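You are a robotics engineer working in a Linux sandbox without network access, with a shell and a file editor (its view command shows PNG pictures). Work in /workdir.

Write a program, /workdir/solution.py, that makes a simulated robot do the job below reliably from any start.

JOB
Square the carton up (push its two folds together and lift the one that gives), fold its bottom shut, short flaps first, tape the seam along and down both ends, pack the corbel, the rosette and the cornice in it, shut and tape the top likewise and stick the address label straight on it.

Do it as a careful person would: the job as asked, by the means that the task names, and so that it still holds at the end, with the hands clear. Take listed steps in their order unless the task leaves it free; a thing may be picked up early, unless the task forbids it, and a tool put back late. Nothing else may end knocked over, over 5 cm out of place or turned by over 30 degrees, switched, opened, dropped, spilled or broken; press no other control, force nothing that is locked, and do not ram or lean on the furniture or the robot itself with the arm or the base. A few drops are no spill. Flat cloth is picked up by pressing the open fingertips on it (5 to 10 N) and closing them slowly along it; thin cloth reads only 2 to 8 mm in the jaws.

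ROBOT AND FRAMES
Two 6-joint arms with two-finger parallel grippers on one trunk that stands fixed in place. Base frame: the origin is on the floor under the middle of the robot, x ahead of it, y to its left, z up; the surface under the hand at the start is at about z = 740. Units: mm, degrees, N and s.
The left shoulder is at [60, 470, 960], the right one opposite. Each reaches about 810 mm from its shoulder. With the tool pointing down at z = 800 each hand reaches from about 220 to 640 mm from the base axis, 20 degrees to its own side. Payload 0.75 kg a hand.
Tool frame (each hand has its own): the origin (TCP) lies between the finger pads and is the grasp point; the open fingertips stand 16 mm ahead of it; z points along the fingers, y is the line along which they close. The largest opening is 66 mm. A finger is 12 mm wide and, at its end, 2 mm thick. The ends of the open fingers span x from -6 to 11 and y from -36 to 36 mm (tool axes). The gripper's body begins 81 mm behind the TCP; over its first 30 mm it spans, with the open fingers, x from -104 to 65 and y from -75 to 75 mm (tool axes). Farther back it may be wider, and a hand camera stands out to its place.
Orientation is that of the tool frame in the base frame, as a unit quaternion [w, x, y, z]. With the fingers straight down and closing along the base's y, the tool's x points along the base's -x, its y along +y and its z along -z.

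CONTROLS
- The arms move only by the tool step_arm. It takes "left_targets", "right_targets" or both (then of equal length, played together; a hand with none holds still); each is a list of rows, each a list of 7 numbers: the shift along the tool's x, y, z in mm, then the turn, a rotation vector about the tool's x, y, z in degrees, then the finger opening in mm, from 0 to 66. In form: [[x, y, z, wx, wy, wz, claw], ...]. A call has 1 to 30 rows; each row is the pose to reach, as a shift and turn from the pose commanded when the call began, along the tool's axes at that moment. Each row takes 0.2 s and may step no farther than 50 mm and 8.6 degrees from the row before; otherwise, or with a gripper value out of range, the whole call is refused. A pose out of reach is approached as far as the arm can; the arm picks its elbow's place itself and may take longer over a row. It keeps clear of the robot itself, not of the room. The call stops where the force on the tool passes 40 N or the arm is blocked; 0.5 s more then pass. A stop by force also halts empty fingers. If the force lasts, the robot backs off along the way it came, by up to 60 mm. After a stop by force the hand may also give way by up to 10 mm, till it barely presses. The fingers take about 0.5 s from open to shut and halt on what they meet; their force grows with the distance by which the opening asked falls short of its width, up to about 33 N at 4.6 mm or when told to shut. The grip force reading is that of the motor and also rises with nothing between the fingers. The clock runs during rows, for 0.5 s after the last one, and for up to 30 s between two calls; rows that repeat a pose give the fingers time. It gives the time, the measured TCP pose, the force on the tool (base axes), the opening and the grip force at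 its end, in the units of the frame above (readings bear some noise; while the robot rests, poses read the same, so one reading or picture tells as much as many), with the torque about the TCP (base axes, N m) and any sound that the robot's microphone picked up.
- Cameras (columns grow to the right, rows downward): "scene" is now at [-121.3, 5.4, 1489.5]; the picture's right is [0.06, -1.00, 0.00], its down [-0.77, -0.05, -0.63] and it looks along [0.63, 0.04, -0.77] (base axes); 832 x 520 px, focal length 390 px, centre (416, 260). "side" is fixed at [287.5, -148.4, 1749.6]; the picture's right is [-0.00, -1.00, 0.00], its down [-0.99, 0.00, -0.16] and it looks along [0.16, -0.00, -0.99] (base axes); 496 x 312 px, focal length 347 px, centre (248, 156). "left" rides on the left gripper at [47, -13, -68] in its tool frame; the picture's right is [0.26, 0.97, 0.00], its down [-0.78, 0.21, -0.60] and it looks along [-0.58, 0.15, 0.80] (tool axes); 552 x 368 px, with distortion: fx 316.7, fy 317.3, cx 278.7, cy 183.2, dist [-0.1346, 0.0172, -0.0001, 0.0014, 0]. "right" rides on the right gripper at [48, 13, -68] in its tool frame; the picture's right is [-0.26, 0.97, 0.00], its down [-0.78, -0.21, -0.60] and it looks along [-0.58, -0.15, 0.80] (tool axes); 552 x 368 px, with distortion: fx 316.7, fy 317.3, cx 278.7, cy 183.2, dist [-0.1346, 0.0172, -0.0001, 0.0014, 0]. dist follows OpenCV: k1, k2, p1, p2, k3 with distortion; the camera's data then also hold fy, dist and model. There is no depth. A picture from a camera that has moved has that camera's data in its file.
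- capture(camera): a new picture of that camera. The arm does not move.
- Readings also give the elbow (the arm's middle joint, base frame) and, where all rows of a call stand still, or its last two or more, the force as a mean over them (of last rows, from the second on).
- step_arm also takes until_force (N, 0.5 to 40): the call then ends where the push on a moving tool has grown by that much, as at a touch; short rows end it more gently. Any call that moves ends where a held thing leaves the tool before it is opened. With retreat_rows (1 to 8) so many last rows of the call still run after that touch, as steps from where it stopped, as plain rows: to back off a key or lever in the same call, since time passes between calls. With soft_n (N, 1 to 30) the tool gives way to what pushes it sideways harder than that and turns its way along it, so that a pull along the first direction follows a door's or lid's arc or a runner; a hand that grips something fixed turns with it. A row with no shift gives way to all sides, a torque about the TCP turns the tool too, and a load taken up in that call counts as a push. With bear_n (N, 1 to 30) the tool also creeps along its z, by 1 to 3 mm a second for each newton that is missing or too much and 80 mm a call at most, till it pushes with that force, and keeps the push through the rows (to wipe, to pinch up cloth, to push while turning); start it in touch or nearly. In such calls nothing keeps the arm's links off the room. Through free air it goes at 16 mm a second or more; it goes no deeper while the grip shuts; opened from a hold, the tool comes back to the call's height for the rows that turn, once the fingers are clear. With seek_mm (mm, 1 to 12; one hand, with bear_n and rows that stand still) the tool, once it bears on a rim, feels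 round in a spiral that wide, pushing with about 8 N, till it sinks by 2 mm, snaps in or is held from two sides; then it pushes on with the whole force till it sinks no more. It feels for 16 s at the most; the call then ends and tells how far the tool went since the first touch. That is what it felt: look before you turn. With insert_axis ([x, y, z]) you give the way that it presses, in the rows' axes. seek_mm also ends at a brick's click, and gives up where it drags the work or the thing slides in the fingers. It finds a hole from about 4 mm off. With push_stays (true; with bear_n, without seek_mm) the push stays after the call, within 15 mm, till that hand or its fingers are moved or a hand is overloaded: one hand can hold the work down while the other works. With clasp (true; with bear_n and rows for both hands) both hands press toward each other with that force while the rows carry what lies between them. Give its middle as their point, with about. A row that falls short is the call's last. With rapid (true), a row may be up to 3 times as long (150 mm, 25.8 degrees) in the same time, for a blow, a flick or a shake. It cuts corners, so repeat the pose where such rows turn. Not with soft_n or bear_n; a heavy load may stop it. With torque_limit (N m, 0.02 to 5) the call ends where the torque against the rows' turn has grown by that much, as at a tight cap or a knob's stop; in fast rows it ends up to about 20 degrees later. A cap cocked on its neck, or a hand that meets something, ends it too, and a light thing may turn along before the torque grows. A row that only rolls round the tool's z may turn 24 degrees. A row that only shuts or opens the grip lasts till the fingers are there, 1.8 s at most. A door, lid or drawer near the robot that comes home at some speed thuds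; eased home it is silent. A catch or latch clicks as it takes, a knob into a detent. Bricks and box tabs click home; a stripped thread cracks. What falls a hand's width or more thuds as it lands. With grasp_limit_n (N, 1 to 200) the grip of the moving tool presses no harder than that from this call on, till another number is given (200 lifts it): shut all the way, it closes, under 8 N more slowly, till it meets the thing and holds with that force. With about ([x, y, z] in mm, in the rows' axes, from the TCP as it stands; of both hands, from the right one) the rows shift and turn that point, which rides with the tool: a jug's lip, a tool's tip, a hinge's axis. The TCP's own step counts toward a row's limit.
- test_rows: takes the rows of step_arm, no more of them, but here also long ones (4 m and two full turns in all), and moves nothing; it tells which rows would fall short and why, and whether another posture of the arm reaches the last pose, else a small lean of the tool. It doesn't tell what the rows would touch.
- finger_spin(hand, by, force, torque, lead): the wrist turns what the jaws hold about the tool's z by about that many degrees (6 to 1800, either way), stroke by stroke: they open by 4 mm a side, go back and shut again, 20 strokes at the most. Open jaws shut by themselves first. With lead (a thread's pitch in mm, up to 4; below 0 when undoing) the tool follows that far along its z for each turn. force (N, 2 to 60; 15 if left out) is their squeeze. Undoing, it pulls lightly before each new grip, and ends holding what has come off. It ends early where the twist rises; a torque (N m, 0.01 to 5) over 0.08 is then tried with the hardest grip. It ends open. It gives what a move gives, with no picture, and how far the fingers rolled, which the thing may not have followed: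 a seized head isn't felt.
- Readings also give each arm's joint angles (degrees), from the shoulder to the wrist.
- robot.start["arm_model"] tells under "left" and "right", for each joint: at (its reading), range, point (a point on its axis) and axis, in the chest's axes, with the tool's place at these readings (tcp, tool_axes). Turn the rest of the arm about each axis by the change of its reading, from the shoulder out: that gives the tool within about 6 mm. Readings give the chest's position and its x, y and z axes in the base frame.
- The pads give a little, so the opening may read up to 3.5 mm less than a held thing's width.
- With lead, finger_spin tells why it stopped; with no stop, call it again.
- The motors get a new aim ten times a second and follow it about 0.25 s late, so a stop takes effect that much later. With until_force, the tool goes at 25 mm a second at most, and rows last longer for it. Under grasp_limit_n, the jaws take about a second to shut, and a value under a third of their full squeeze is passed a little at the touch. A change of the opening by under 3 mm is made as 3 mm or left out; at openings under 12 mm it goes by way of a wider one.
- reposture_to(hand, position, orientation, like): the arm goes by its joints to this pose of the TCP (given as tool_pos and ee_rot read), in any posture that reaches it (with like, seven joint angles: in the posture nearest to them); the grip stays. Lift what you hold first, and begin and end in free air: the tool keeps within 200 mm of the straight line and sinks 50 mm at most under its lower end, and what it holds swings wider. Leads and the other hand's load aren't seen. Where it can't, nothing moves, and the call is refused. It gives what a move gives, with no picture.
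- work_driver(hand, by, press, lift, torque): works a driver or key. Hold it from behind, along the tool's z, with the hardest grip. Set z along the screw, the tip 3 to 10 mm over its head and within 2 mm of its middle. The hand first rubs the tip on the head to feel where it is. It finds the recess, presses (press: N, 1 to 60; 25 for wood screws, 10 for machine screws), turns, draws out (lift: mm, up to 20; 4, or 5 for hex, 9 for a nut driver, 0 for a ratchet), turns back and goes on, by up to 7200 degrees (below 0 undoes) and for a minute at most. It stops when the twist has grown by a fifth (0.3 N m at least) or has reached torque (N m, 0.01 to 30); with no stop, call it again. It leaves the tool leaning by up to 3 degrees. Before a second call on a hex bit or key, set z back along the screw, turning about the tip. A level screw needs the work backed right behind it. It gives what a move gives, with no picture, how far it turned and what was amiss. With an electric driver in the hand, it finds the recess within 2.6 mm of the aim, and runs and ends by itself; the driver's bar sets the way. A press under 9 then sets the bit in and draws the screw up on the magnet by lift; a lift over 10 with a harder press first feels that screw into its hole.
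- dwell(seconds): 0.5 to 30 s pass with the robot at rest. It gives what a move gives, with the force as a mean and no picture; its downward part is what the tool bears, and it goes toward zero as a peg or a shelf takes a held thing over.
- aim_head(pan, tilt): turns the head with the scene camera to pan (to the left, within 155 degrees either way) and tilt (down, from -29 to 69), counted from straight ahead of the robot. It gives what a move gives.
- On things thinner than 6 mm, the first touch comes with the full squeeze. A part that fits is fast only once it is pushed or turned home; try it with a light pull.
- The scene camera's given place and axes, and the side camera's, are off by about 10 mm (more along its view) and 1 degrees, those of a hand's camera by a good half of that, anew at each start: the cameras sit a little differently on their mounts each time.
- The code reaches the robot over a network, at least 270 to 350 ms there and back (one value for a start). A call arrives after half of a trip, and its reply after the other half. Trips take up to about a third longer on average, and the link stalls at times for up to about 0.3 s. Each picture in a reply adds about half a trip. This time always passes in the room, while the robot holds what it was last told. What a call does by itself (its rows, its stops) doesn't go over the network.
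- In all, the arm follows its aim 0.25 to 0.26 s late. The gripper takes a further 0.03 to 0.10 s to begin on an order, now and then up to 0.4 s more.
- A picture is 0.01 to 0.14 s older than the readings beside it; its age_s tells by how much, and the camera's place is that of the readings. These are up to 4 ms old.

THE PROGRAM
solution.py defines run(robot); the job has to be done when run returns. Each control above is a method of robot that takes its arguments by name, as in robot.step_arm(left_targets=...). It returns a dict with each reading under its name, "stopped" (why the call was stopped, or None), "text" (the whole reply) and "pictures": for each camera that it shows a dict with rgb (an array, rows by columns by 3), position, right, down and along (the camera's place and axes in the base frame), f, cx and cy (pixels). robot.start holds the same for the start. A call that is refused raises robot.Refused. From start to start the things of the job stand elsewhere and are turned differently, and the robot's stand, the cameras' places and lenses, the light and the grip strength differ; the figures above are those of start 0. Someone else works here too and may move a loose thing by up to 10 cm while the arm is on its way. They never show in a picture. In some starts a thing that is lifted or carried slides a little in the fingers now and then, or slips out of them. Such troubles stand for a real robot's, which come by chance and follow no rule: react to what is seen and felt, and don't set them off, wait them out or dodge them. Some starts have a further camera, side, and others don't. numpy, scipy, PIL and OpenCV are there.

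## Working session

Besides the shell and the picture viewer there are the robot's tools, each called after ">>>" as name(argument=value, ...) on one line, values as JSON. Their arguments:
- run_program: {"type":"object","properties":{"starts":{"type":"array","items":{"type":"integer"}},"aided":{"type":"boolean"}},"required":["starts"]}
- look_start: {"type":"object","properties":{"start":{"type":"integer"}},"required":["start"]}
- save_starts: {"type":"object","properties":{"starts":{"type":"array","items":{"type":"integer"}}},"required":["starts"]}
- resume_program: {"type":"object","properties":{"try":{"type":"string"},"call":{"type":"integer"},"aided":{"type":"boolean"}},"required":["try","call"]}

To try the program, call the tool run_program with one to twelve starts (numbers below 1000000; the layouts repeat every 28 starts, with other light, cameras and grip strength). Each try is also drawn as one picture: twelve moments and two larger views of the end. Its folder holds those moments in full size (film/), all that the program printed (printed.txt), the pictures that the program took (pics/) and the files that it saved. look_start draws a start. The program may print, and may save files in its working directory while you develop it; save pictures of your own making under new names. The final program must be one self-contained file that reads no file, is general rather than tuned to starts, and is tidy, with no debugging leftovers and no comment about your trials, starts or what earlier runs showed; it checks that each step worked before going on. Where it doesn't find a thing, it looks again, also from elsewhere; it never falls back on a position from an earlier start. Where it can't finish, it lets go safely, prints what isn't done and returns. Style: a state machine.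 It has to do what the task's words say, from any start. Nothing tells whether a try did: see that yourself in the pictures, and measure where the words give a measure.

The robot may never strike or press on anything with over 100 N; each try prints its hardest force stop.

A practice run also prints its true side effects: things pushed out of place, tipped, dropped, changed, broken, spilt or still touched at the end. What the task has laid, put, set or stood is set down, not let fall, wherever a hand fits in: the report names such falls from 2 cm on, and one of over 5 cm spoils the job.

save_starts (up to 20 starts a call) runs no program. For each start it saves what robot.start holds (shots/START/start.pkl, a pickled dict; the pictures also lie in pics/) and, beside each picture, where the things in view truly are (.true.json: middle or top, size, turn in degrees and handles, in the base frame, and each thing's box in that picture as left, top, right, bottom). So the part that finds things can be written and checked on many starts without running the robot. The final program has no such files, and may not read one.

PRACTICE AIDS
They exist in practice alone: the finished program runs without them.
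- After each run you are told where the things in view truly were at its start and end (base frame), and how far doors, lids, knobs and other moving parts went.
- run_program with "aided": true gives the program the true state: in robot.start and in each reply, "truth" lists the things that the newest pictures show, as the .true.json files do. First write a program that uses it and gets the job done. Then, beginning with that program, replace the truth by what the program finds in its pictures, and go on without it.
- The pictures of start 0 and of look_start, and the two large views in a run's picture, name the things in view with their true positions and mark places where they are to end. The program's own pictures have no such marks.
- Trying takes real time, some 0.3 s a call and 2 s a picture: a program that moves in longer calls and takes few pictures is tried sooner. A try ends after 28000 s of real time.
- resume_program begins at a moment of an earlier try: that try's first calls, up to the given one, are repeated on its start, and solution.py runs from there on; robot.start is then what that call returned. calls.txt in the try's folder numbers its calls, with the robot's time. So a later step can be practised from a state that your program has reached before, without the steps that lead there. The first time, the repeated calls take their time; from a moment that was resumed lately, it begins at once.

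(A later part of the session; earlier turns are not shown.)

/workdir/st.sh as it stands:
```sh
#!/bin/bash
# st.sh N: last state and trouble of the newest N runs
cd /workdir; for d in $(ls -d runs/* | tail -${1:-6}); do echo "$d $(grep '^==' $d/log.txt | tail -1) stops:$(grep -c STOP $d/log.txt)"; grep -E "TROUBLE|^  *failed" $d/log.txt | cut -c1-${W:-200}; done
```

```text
truly, at the start (base frame, mm): carton middle [400.0, -112.0, 742.0], turned -89.0 degrees; corbel middle [320.0, 49.0, 765.0], turned 177.0 degrees; carton inside top [358.0, -113.0, 818.0], turned -89.0 degrees; rosette middle [410.0, 153.0, 751.0], turned -79.0 degrees; cornice middle [527.0, 83.0, 757.0], turned -180.0 degrees; address label middle [566.0, -309.0, 815.0], turned -89.0 degrees; carton left bottom flap middle [317.0, -83.0, 748.0], turned to 0.0 degrees (shut 90.0, open 0.0); carton left wall middle [399.0, -82.0, 748.0], turned to 2.0 degrees (shut 90.0, open 0.0); brass wing nut middle [320.0, 228.0, 750.0], turned -90.0 degrees; brass wing nut middle [390.0, 228.0, 750.0], turned -90.0 degrees; push knob middle [475.0, 230.0, 763.0], turned -90.0 degrees; carton back bottom flap middle [316.0, -264.0, 751.0], turned to 0.0 degrees (shut 90.0, open 0.0); carton front bottom flap middle [313.0, -114.0, 742.0], turned to 0.0 degrees (shut 90.0, open 0.0); carton back wall middle [403.0, -262.0, 751.0], turned to 178.0 degrees (shut 90.0, open 0.0); carton left top flap middle [482.0, -80.0, 748.0], turned to 0.0 degrees (shut 90.0, open 0.0); green pillar middle [405.0, 300.0, 789.0], turned -90.0 degrees
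truly, at the end (base frame, mm): carton middle [429.0, -70.0, 864.0], turned 141.0 degrees; corbel middle [1.0, -124.0, 858.0], turned -89.0 degrees; carton inside top [381.0, -130.0, 906.0], turned 141.0 degrees; rosette middle [54.0, 2.0, 844.0], turned -179.0 degrees; cornice middle [-1.0, 120.0, 850.0], turned 108.0 degrees; address label middle [566.0, -309.0, 815.0], turned -89.0 degrees; carton right bottom flap middle [324.0, -86.0, 907.0], turned to 91.1 degrees (shut 90.0, open 0.0); carton front bottom flap middle [405.0, -100.0, 912.0], turned to 90.4 degrees (shut 90.0, open 0.0); red tape gun middle [308.0, -93.0, 1075.0], turned -43.0 degrees; carton right wall middle [295.0, -61.0, 864.0], turned to 87.4 degrees (shut 90.0, open 0.0); carton back bottom flap middle [352.0, -156.0, 912.0], turned to 90.4 degrees (shut 90.0, open 0.0); carton left bottom flap middle [433.0, -170.0, 905.0], turned to 94.5 degrees (shut 90.0, open 0.0); carton back wall middle [328.0, -186.0, 864.0], turned to 92.6 degrees (shut 90.0, open 0.0); carton right top flap middle [296.0, -61.0, 781.0], turned to 0.0 degrees (shut 90.0, open 0.0); carton front top flap middle [428.0, -71.0, 777.0], turned to 2.4 degrees (shut 90.0, open 0.0); carton left wall middle [462.0, -195.0, 864.0], turned to 87.4 degrees (shut 90.0, open 0.0)
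truly, parts that move: carton left bottom flap turns from 90 (shut) to 0 (open) degrees: 0 at the start, 0 to 161.9 on the way, 94.5 at the end; carton left wall turns from 90 (shut) to 0 (open) degrees: 2 at the start, 2 to 90.6 on the way, 87.4 at the end; carton back bottom flap turns from 90 (shut) to 0 (open) degrees: 0 at the start, -0.7 to 90.4 on the way, 90.4 at the end; carton front bottom flap turns from 90 (shut) to 0 (open) degrees: 0 at the start, -3.3 to 90.4 on the way, 90.4 at the end; carton back wall turns from 90 (shut) to 0 (open) degrees: 178 at the start, 89.4 to 178 on the way, 92.6 at the end; carton left top flap turns from 90 (shut) to 0 (open) degrees: 0 at the start, 0 to 0 on the way, 0 at the end; carton back top flap turns from 90 (shut) to 0 (open) degrees: 0 at the start, -1.6 to 10.7 on the way, 5.6 at the end; carton front top flap turns from 90 (shut) to 0 (open) degrees: 0 at the start, -8.4 to 2.5 on the way, 2.4 at the end

start 8: the program ran to its end; ended at 269 s after 140 calls; force stops 1, the hardest at 40 N; side effects: cast corbel is still touched; cast rosette is still touched; cast cornice is still touched; picture: runs/081_start8/film.png
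truly, at the start (base frame, mm): carton middle [446.0, -159.0, 742.0], turned -80.0 degrees; corbel middle [387.0, 52.0, 765.0], turned 120.0 degrees; carton inside top [404.0, -166.0, 818.0], turned -80.0 degrees; rosette middle [588.0, 13.0, 751.0], turned -171.0 degrees; cornice middle [494.0, 118.0, 757.0], turned -78.0 degrees; address label middle [667.0, -334.0, 815.0], turned -96.0 degrees; carton front bottom flap middle [361.0, -174.0, 742.0], turned to 0.0 degrees (shut 90.0, open 0.0); carton left bottom flap middle [360.0, -143.0, 748.0], turned to 0.0 degrees (shut 90.0, open 0.0); carton back bottom flap middle [386.0, -321.0, 751.0], turned to 0.0 degrees (shut 90.0, open 0.0); carton left wall middle [441.0, -129.0, 748.0], turned to 2.0 degrees (shut 90.0, open 0.0); carton back wall middle [471.0, -307.0, 751.0], turned to 178.0 degrees (shut 90.0, open 0.0); carton left top flap middle [522.0, -115.0, 748.0], turned to 0.0 degrees (shut 90.0, open 0.0); carton front top flap middle [531.0, -144.0, 742.0], turned to 0.0 degrees (shut 90.0, open 0.0); carton back top flap middle [556.0, -292.0, 751.0], turned to 0.0 degrees (shut 90.0, open 0.0); brass wing nut middle [420.0, 228.0, 750.0], turned -90.0 degrees; cheek block middle [410.0, 298.0, 760.0], turned -90.0 degrees
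truly, at the end (base frame, mm): carton middle [430.0, -49.0, 742.0], turned -90.0 degrees; corbel middle [2.0, -114.0, 858.0], turned 92.0 degrees; carton inside top [388.0, -49.0, 818.0], turned -90.0 degrees; rosette middle [64.0, 11.0, 844.0], turned -66.0 degrees; cornice middle [1.0, 130.0, 850.0], turned -89.0 degrees; address label middle [667.0, -334.0, 815.0], turned -96.0 degrees; carton back wall middle [431.0, -199.0, 751.0], turned to 178.0 degrees (shut 90.0, open 0.0); carton back bottom flap middle [344.0, -199.0, 751.0], turned to 0.0 degrees (shut 90.0, open 0.0); carton back top flap middle [517.0, -198.0, 751.0], turned to 0.0 degrees (shut 90.0, open 0.0); brass wing nut middle [420.0, 228.0, 750.0], turned -90.0 degrees; carton left wall middle [430.0, -19.0, 748.0], turned to 2.0 degrees (shut 90.0, open 0.0); brass wing nut middle [490.0, 228.0, 750.0], turned -90.0 degrees; carton left top flap middle [512.0, -18.0, 748.0], turned to 0.0 degrees (shut 90.0, open 0.0); carton left bottom flap middle [347.0, -19.0, 748.0], turned to 0.0 degrees (shut 90.0, open 0.0); carton front bottom flap middle [343.0, -49.0, 742.0], turned to 0.1 degrees (shut 90.0, open 0.0); carton front top flap middle [516.0, -48.0, 742.0], turned to 0.1 degrees (shut 90.0, open 0.0)
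truly, parts that move: carton front bottom flap turns from 90 (shut) to 0 (open) degrees: 0 at the start, 0 to 0.1 on the way, 0.1 at the end; carton left bottom flap turns from 90 (shut) to 0 (open) degrees: 0 at the start, 0 to 0 on the way, 0 at the end; carton back bottom flap turns from 90 (shut) to 0 (open) degrees: 0 at the start, 0 to 0 on the way, 0 at the end; carton left wall turns from 90 (shut) to 0 (open) degrees: 2 at the start, 2 to 2 on the way, 2 at the end; carton back wall turns from 90 (shut) to 0 (open) degrees: 178 at the start, 178 to 178 on the way, 178 at the end; carton left top flap turns from 90 (shut) to 0 (open) degrees: 0 at the start, 0 to 0 on the way, 0 at the end; carton front top flap turns from 90 (shut) to 0 (open) degrees: 0 at the start, 0 to 0.1 on the way, 0.1 at the end; carton back top flap turns from 90 (shut) to 0 (open) degrees: 0 at the start, 0 to 0 on the way, 0 at the end

start 14: the program ran to its end; ended at 302 s after 150 calls; force stops 1, the hardest at 40 N; side effects: cast corbel is still touched; cast rosette is still touched; cast cornice is still touched; picture: runs/081_start14/film.png
truly, at the start (base frame, mm): carton middle [454.0, -149.0, 742.0], turned -94.0 degrees; corbel middle [384.0, 20.0, 765.0], turned -176.0 degrees; carton inside top [412.0, -147.0, 818.0], turned -94.0 degrees; rosette middle [622.0, -7.0, 751.0], turned 82.0 degrees; cornice middle [457.0, 121.0, 757.0], turned 43.0 degrees; address label middle [702.0, -372.0, 815.0], turned -94.0 degrees; carton back wall middle [444.0, -299.0, 751.0], turned to 178.0 degrees (shut 90.0, open 0.0); carton back bottom flap middle [357.0, -293.0, 751.0], turned to 0.0 degrees (shut 90.0, open 0.0); carton back top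 flap middle [530.0, -305.0, 751.0], turned to 0.0 degrees (shut 90.0, open 0.0); carton front bottom flap middle [368.0, -144.0, 742.0], turned to 0.0 degrees (shut 90.0, open 0.0); carton left wall middle [456.0, -119.0, 748.0], turned to 2.0 degrees (shut 90.0, open 0.0); carton left bottom flap middle [374.0, -114.0, 748.0], turned to 0.0 degrees (shut 90.0, open 0.0); carton front top flap middle [540.0, -155.0, 742.0], turned to 0.0 degrees (shut 90.0, open 0.0); carton left top flap middle [538.0, -125.0, 748.0], turned to 0.0 degrees (shut 90.0, open 0.0); red tape gun middle [474.0, -489.0, 769.0], turned 7.0 degrees; brass wing nut middle [420.0, 228.0, 750.0], turned -90.0 degrees
truly, at the end (base frame, mm): carton middle [434.0, -34.0, 742.0], turned -92.0 degrees; corbel middle [-2.0, -124.0, 858.0], turned 90.0 degrees; carton inside top [392.0, -32.0, 818.0], turned -92.0 degrees; rosette middle [54.0, 6.0, 844.0], turned -27.0 degrees; cornice middle [-3.0, 120.0, 850.0], turned -91.0 degrees; address label middle [702.0, -372.0, 815.0], turned -94.0 degrees; carton back wall middle [428.0, -184.0, 751.0], turned to 178.0 degrees (shut 90.0, open 0.0); carton back top flap middle [514.0, -187.0, 751.0], turned to 0.0 degrees (shut 90.0, open 0.0); brass wing nut middle [420.0, 228.0, 750.0], turned -90.0 degrees; carton back bottom flap middle [341.0, -180.0, 751.0], turned to 0.0 degrees (shut 90.0, open 0.0); brass wing nut middle [490.0, 228.0, 750.0], turned -90.0 degrees; carton left wall middle [435.0, -4.0, 748.0], turned to 2.0 degrees (shut 90.0, open 0.0); push knob middle [575.0, 230.0, 763.0], turned -90.0 degrees; carton left bottom flap middle [353.0, 0.0, 748.0], turned to 0.0 degrees (shut 90.0, open 0.0); carton left top flap middle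 [518.0, -7.0, 748.0], turned to 0.0 degrees (shut 90.0, open 0.0); green pillar middle [505.0, 300.0, 789.0], turned -90.0 degrees
truly, parts that move: carton back wall turns from 90 (shut) to 0 (open) degrees: 178 at the start, 178 to 178 on the way, 178 at the end; carton back bottom flap turns from 90 (shut) to 0 (open) degrees: 0 at the start, 0 to 0 on the way, 0 at the end; carton back top flap turns from 90 (shut) to 0 (open) degrees: 0 at the start, 0 to 0 on the way, 0 at the end; carton front bottom flap turns from 90 (shut) to 0 (open) degrees: 0 at the start, 0 to 0.1 on the way, 0.1 at the end; carton left wall turns from 90 (shut) to 0 (open) degrees: 2 at the start, 2 to 2 on the way, 2 at the end; carton left bottom flap turns from 90 (shut) to 0 (open) degrees: 0 at the start, 0 to 0 on the way, 0 at the end; carton front top flap turns from 90 (shut) to 0 (open) degrees: 0 at the start, 0 to 0.1 on the way, 0.1 at the end; carton left top flap turns from 90 (shut) to 0 (open) degrees: 0 at the start, 0 to 0 on the way, 0 at the end

start 15: the program ran to its end; ended at 219 s after 105 calls; force stops 0; side effects: cast corbel is still touched; cast rosette is still touched; cast cornice is still touched; picture: runs/081_start15/film.png
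truly, at the start (base frame, mm): corbel middle [631.0, -51.0, 765.0], turned -94.0 degrees; carton inside top [398.0, -140.0, 818.0], turned -90.0 degrees; rosette middle [560.0, 111.0, 751.0], turned -10.0 degrees; cornice middle [644.0, -221.0, 757.0], turned -154.0 degrees; address label middle [635.0, -365.0, 815.0], turned -90.0 degrees; mould stock middle [485.0, 760.0, 811.0], turned -90.0 degrees; mould slipper middle [405.0, 560.0, 800.0], turned -90.0 degrees; zinc cornice profile middle [485.0, 820.0, 794.0], turned -90.0 degrees; carton back bottom flap middle [354.0, -290.0, 751.0], turned to 0.0 degrees (shut 90.0, open 0.0); carton back wall middle [440.0, -290.0, 751.0], turned to 178.0 degrees (shut 90.0, open 0.0); packing piece middle [420.0, 880.0, 805.0], turned -90.0 degrees; carton back top flap middle [526.0, -290.0, 751.0], turned to 0.0 degrees (shut 90.0, open 0.0); red tape gun middle [449.0, -521.0, 769.0], turned 2.0 degrees; carton front bottom flap middle [354.0, -140.0, 742.0], turned to 0.0 degrees (shut 90.0, open 0.0); red pillar middle [455.0, 360.0, 784.0], turned -90.0 degrees; carton left bottom flap middle [358.0, -110.0, 748.0], turned to 0.0 degrees (shut 90.0, open 0.0)
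truly, at the end (base frame, mm): corbel middle [-9.0, -136.0, 860.0], turned -88.0 degrees; carton inside top [398.0, -140.0, 818.0], turned -90.0 degrees; rosette middle [43.0, 1.0, 844.0], turned -90.0 degrees; cornice middle [-13.0, 112.0, 850.0], turned -108.0 degrees; address label middle [635.0, -365.0, 815.0], turned -90.0 degrees; cheek block middle [360.0, 360.0, 760.0], turned -90.0 degrees; red pillar middle [455.0, 360.0, 784.0], turned -90.0 degrees; cheek block middle [360.0, 298.0, 760.0], turned -90.0 degrees; green pillar middle [455.0, 300.0, 789.0], turned -90.0 degrees; mould slipper middle [405.0, 560.0, 800.0], turned -90.0 degrees; brass wing nut middle [370.0, 228.0, 750.0], turned -90.0 degrees; brass wing nut middle [440.0, 228.0, 750.0], turned -90.0 degrees; brace middle [535.0, 385.0, 745.0], turned -90.0 degrees; push knob middle [525.0, 230.0, 763.0], turned -90.0 degrees; carton front bottom flap middle [354.0, -140.0, 742.0], turned to 0.0 degrees (shut 90.0, open 0.0); carton left bottom flap middle [358.0, -110.0, 748.0], turned to 0.0 degrees (shut 90.0, open 0.0)
truly, parts that move: carton back bottom flap turns from 90 (shut) to 0 (open) degrees: 0 at the start, 0 to 0 on the way, 0 at the end; carton back wall turns from 90 (shut) to 0 (open) degrees: 178 at the start, 178 to 178 on the way, 178 at the end; carton back top flap turns from 90 (shut) to 0 (open) degrees: 0 at the start, 0 to 0 on the way, 0 at the end; carton front bottom flap turns from 90 (shut) to 0 (open) degrees: 0 at the start, 0 to 0 on the way, 0 at the end; carton left bottom flap turns from 90 (shut) to 0 (open) degrees: 0 at the start, 0 to 0 on the way, 0 at the end; carton left wall turns from 90 (shut) to 0 (open) degrees: 2 at the start, 2 to 2 on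 the way, 2 at the end; carton left top flap turns from 90 (shut) to 0 (open) degrees: 0 at the start, 0 to 0 on the way, 0 at the end; carton front top flap turns from 90 (shut) to 0 (open) degrees: 0 at the start, 0 to 0 on the way, 0 at the end

start 22: the program ran to its end; ended at 501 s after 282 calls; force stops 0; side effects: sample carton back bottom is still touched; sample carton front bottom is still touched; cast corbel is still touched; cast rosette is still touched; cast cornice is still touched; picture: runs/081_start22/film.png
truly, at the start (base frame, mm): carton middle [445.0, -141.0, 742.0], turned -90.0 degrees; corbel middle [458.0, 19.0, 765.0], turned -23.0 degrees; carton inside top [403.0, -141.0, 818.0], turned -90.0 degrees; rosette middle [444.0, 149.0, 751.0], turned -45.0 degrees; cornice middle [637.0, 111.0, 757.0], turned 123.0 degrees; address label middle [712.0, -310.0, 815.0], turned -97.0 degrees; carton back bottom flap middle [359.0, -291.0, 751.0], turned to 0.0 degrees (shut 90.0, open 0.0); carton left bottom flap middle [362.0, -111.0, 748.0], turned to 0.0 degrees (shut 90.0, open 0.0); carton front bottom flap middle [358.0, -141.0, 742.0], turned to 0.0 degrees (shut 90.0, open 0.0); carton back wall middle [445.0, -291.0, 751.0], turned to 178.0 degrees (shut 90.0, open 0.0); brass wing nut middle [470.0, 228.0, 750.0], turned -90.0 degrees; carton left wall middle [445.0, -111.0, 748.0], turned to 2.0 degrees (shut 90.0, open 0.0); carton back top flap middle [532.0, -290.0, 751.0], turned to 0.0 degrees (shut 90.0, open 0.0); cheek block middle [460.0, 298.0, 760.0], turned -90.0 degrees; brass wing nut middle [540.0, 228.0, 750.0], turned -90.0 degrees; carton left top flap middle [527.0, -110.0, 748.0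], turned to 0.0 degrees (shut 90.0, open 0.0)
truly, at the end (base frame, mm): carton middle [482.0, -21.0, 864.0], turned 147.0 degrees; corbel middle [-4.0, -122.0, 858.0], turned -89.0 degrees; carton inside top [441.0, -85.0, 906.0], turned 147.0 degrees; rosette middle [50.0, 7.0, 844.0], turned 180.0 degrees; cornice middle [-13.0, 122.0, 850.0], turned 108.0 degrees; address label middle [712.0, -310.0, 815.0], turned -97.0 degrees; carton right bottom flap middle [379.0, -48.0, 908.0], turned to 90.1 degrees (shut 90.0, open 0.0); carton left bottom flap middle [497.0, -119.0, 908.0], turned to 90.1 degrees (shut 90.0, open 0.0); carton back bottom flap middle [414.0, -114.0, 912.0], turned to 90.3 degrees (shut 90.0, open 0.0); carton front bottom flap middle [462.0, -53.0, 912.0], turned to 90.3 degrees (shut 90.0, open 0.0); carton right wall middle [348.0, -26.0, 864.0], turned to 87.4 degrees (shut 90.0, open 0.0); carton left wall middle [528.0, -141.0, 864.0], turned to 87.4 degrees (shut 90.0, open 0.0); carton back wall middle [394.0, -146.0, 864.0], turned to 92.6 degrees (shut 90.0, open 0.0); carton left top flap middle [528.0, -141.0, 781.0], turned to 0.0 degrees (shut 90.0, open 0.0); carton right top flap middle [348.0, -26.0, 781.0], turned to -0.0 degrees (shut 90.0, open 0.0); carton back top flap middle [393.0, -147.0, 777.0], turned to -1.7 degrees (shut 90.0, open 0.0)
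truly, parts that move: carton back bottom flap turns from 90 (shut) to 0 (open) degrees: 0 at the start, -1.5 to 90.3 on the way, 90.3 at the end; carton left bottom flap turns from 90 (shut) to 0 (open) degrees: 0 at the start, 0 to 161.5 on the way, 90.1 at the end; carton front bottom flap turns from 90 (shut) to 0 (open) degrees: 0 at the start, -4.5 to 90.3 on the way, 90.3 at the end; carton back wall turns from 90 (shut) to 0 (open) degrees: 178 at the start, 87.7 to 178 on the way, 92.6 at the end; carton left wall turns from 90 (shut) to 0 (open) degrees: 2 at the start, 2 to 92.3 on the way, 87.4 at the end; carton back top flap turns from 90 (shut) to 0 (open) degrees: 0 at the start, -2.9 to 3.6 on the way, -1.7 at the end; carton left top flap turns from 90 (shut) to 0 (open) degrees: 0 at the start, 0 to 0 on the way, 0 at the end; carton front top flap turns from 90 (shut) to 0 (open) degrees: 0 at the start, -2.9 to 1.6 on the way, 1.6 at the end

start 26: the program ran to its end; ended at 690 s after 377 calls; force stops 0; side effects: sample carton front bottom is still touched; carton taper is still touched; cast corbel is still touched; cast rosette is still touched; cast cornice is still touched; picture: runs/081_start26/film.png
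truly, at the start (base frame, mm): carton middle [440.0, -140.0, 742.0], turned -90.0 degrees; corbel middle [318.0, 129.0, 765.0], turned -47.0 degrees; carton inside top [398.0, -140.0, 818.0], turned -90.0 degrees; rosette middle [663.0, -99.0, 751.0], turned -153.0 degrees; cornice middle [557.0, 125.0, 757.0], turned 162.0 degrees; address label middle [635.0, -365.0, 815.0], turned -90.0 degrees; carton back bottom flap middle [354.0, -290.0, 751.0], turned to 0.0 degrees (shut 90.0, open 0.0); carton back wall middle [440.0, -290.0, 751.0], turned to 178.0 degrees (shut 90.0, open 0.0); carton front bottom flap middle [354.0, -140.0, 742.0], turned to 0.0 degrees (shut 90.0, open 0.0); carton back top flap middle [526.0, -290.0, 751.0], turned to 0.0 degrees (shut 90.0, open 0.0); carton left bottom flap middle [358.0, -110.0, 748.0], turned to 0.0 degrees (shut 90.0, open 0.0); carton left wall middle [440.0, -110.0, 748.0], turned to 2.0 degrees (shut 90.0, open 0.0); carton front top flap middle [526.0, -140.0, 742.0], turned to 0.0 degrees (shut 90.0, open 0.0); carton left top flap middle [522.0, -110.0, 748.0], turned to 0.0 degrees (shut 90.0, open 0.0); brass wing nut middle [370.0, 228.0, 750.0], turned -90.0 degrees; red tape gun middle [448.0, -521.0, 769.0], turned 2.0 degrees
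truly, at the end (base frame, mm): carton middle [429.0, -69.0, 864.0], turned 140.0 degrees; corbel middle [-1.0, -122.0, 858.0], turned -89.0 degrees; carton inside top [379.0, -127.0, 906.0], turned 140.0 degrees; rosette middle [58.0, -4.0, 844.0], turned -49.0 degrees; cornice middle [0.0, 126.0, 850.0], turned 90.0 degrees; address label middle [635.0, -365.0, 815.0], turned -90.0 degrees; carton right bottom flap middle [323.0, -82.0, 908.0], turned to 90.6 degrees (shut 90.0, open 0.0); carton front bottom flap middle [404.0, -98.0, 912.0], turned to 90.4 degrees (shut 90.0, open 0.0); red tape gun middle [255.0, -30.0, 1073.0], turned -34.0 degrees; carton right wall middle [295.0, -56.0, 864.0], turned to 87.4 degrees (shut 90.0, open 0.0); carton back bottom flap middle [349.0, -153.0, 912.0], turned to 90.2 degrees (shut 90.0, open 0.0); carton left bottom flap middle [430.0, -169.0, 907.0], turned to 91.7 degrees (shut 90.0, open 0.0); carton back wall middle [325.0, -182.0, 864.0], turned to 92.6 degrees (shut 90.0, open 0.0); carton right top flap middle [296.0, -56.0, 781.0], turned to -0.0 degrees (shut 90.0, open 0.0); carton front top flap middle [429.0, -69.0, 778.0], turned to -0.2 degrees (shut 90.0, open 0.0); carton left wall middle [458.0, -195.0, 864.0], turned to 87.4 degrees (shut 90.0, open 0.0)
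truly, parts that move: carton back bottom flap turns from 90 (shut) to 0 (open) degrees: 0 at the start, -1.8 to 90.4 on the way, 90.2 at the end; carton back wall turns from 90 (shut) to 0 (open) degrees: 178 at the start, 88.1 to 178 on the way, 92.6 at the end; carton front bottom flap turns from 90 (shut) to 0 (open) degrees: 0 at the start, -3.3 to 90.4 on the way, 90.4 at the end; carton back top flap turns from 90 (shut) to 0 (open) degrees: 0 at the start, -1.7 to 6.4 on the way, 3 at the end; carton left bottom flap turns from 90 (shut) to 0 (open) degrees: 0 at the start, 0 to 162.4 on the way, 91.7 at the end; carton left wall turns from 90 (shut) to 0 (open) degrees: 2 at the start, 2 to 91.9 on the way, 87.4 at the end; carton front top flap turns from 90 (shut) to 0 (open) degrees: 0 at the start, -4.7 to 0.7 on the way, -0.2 at the end; carton left top flap turns from 90 (shut) to 0 (open) degrees: 0 at the start, 0 to 0 on the way, 0 at the end
```

```bash
cd /workdir; ./st.sh 12; wc -l src/*.py
```

```text
runs/081_start0 == 508 t946 fold_top stops:5
TROUBLE Trouble('the carton is not as it should be') fold_top:1944 see_carton:1560
runs/081_start1 == 161 t322 wedge stops:1
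TROUBLE Trouble('a move was stopped (stopped in row 15 (left hand): the force on the tool passed its limit at 40 N (the readings are from after the stop))') wedge:1496 move_logged:2196 move:732
runs/081_start14 == 104 t239 square_up stops:1
TROUBLE Trouble('the carton has not opened') square_up:1482
runs/081_start15 == 81 t178 clear_table stops:0
TROUBLE Trouble('a move was stopped (out of reach)') clear_table:1409 park:1347 put:1324 move_logged:2196 move:732
runs/081_start2 == 293 t541 tape_bottom stops:0
TROUBLE Trouble('the tape does not stick') tape_bottom:1818 tape:1792 lay:1754
runs/081_start22 == 237 t447 fold_bottom stops:0
TROUBLE Trouble('the right hand cannot reach [ 514. -144.  975.]') fold_bottom:1656 fold_near_flap:1649 go:782 move_logged:2196 move:720 check:639
runs/081_start26 == 296 t564 tape_bottom stops:1
TROUBLE Trouble('the roller does not come over the edge') tape_bottom:1818 tape:1784 over_edge:1762
runs/081_start3 == 514 t925 fold_top stops:3
TROUBLE Trouble('a move was stopped (stopped in row 1 (left hand): the force on the tool passed its limit at 40 N (the readings are from after the stop))') fold_top:1942 fold_near_flap:1646 go:782 mov
runs/081_start4 == 269 t476 tape_bottom stops:2
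TROUBLE Trouble('the roller does not come over the edge') tape_bottom:1818 tape:1784 over_edge:1762
runs/081_start5 == 13 t38 clear_table stops:0
TROUBLE Trouble('the grip missed the rosette') clear_table:1408 take_logged:2159 take:1313
runs/081_start7 == 269 t488 tape_bottom stops:0
TROUBLE Trouble('the tape does not stick') tape_bottom:1818 tape:1782 lay:1754
runs/081_start8 == 94 t204 square_up stops:1
TROUBLE Trouble('the carton has not opened') square_up:1482
    36 src/cam.py
   185 src/dev.py
   225 src/eyes.py
   226 src/fit.py
   386 src/job.py
   320 src/job2.py
   152 src/job3.py
   166 src/kin.py
   255 src/rig.py
    59 src/shapes.py
    84 src/space.py
   108 src/ways.py
  2202 total
```

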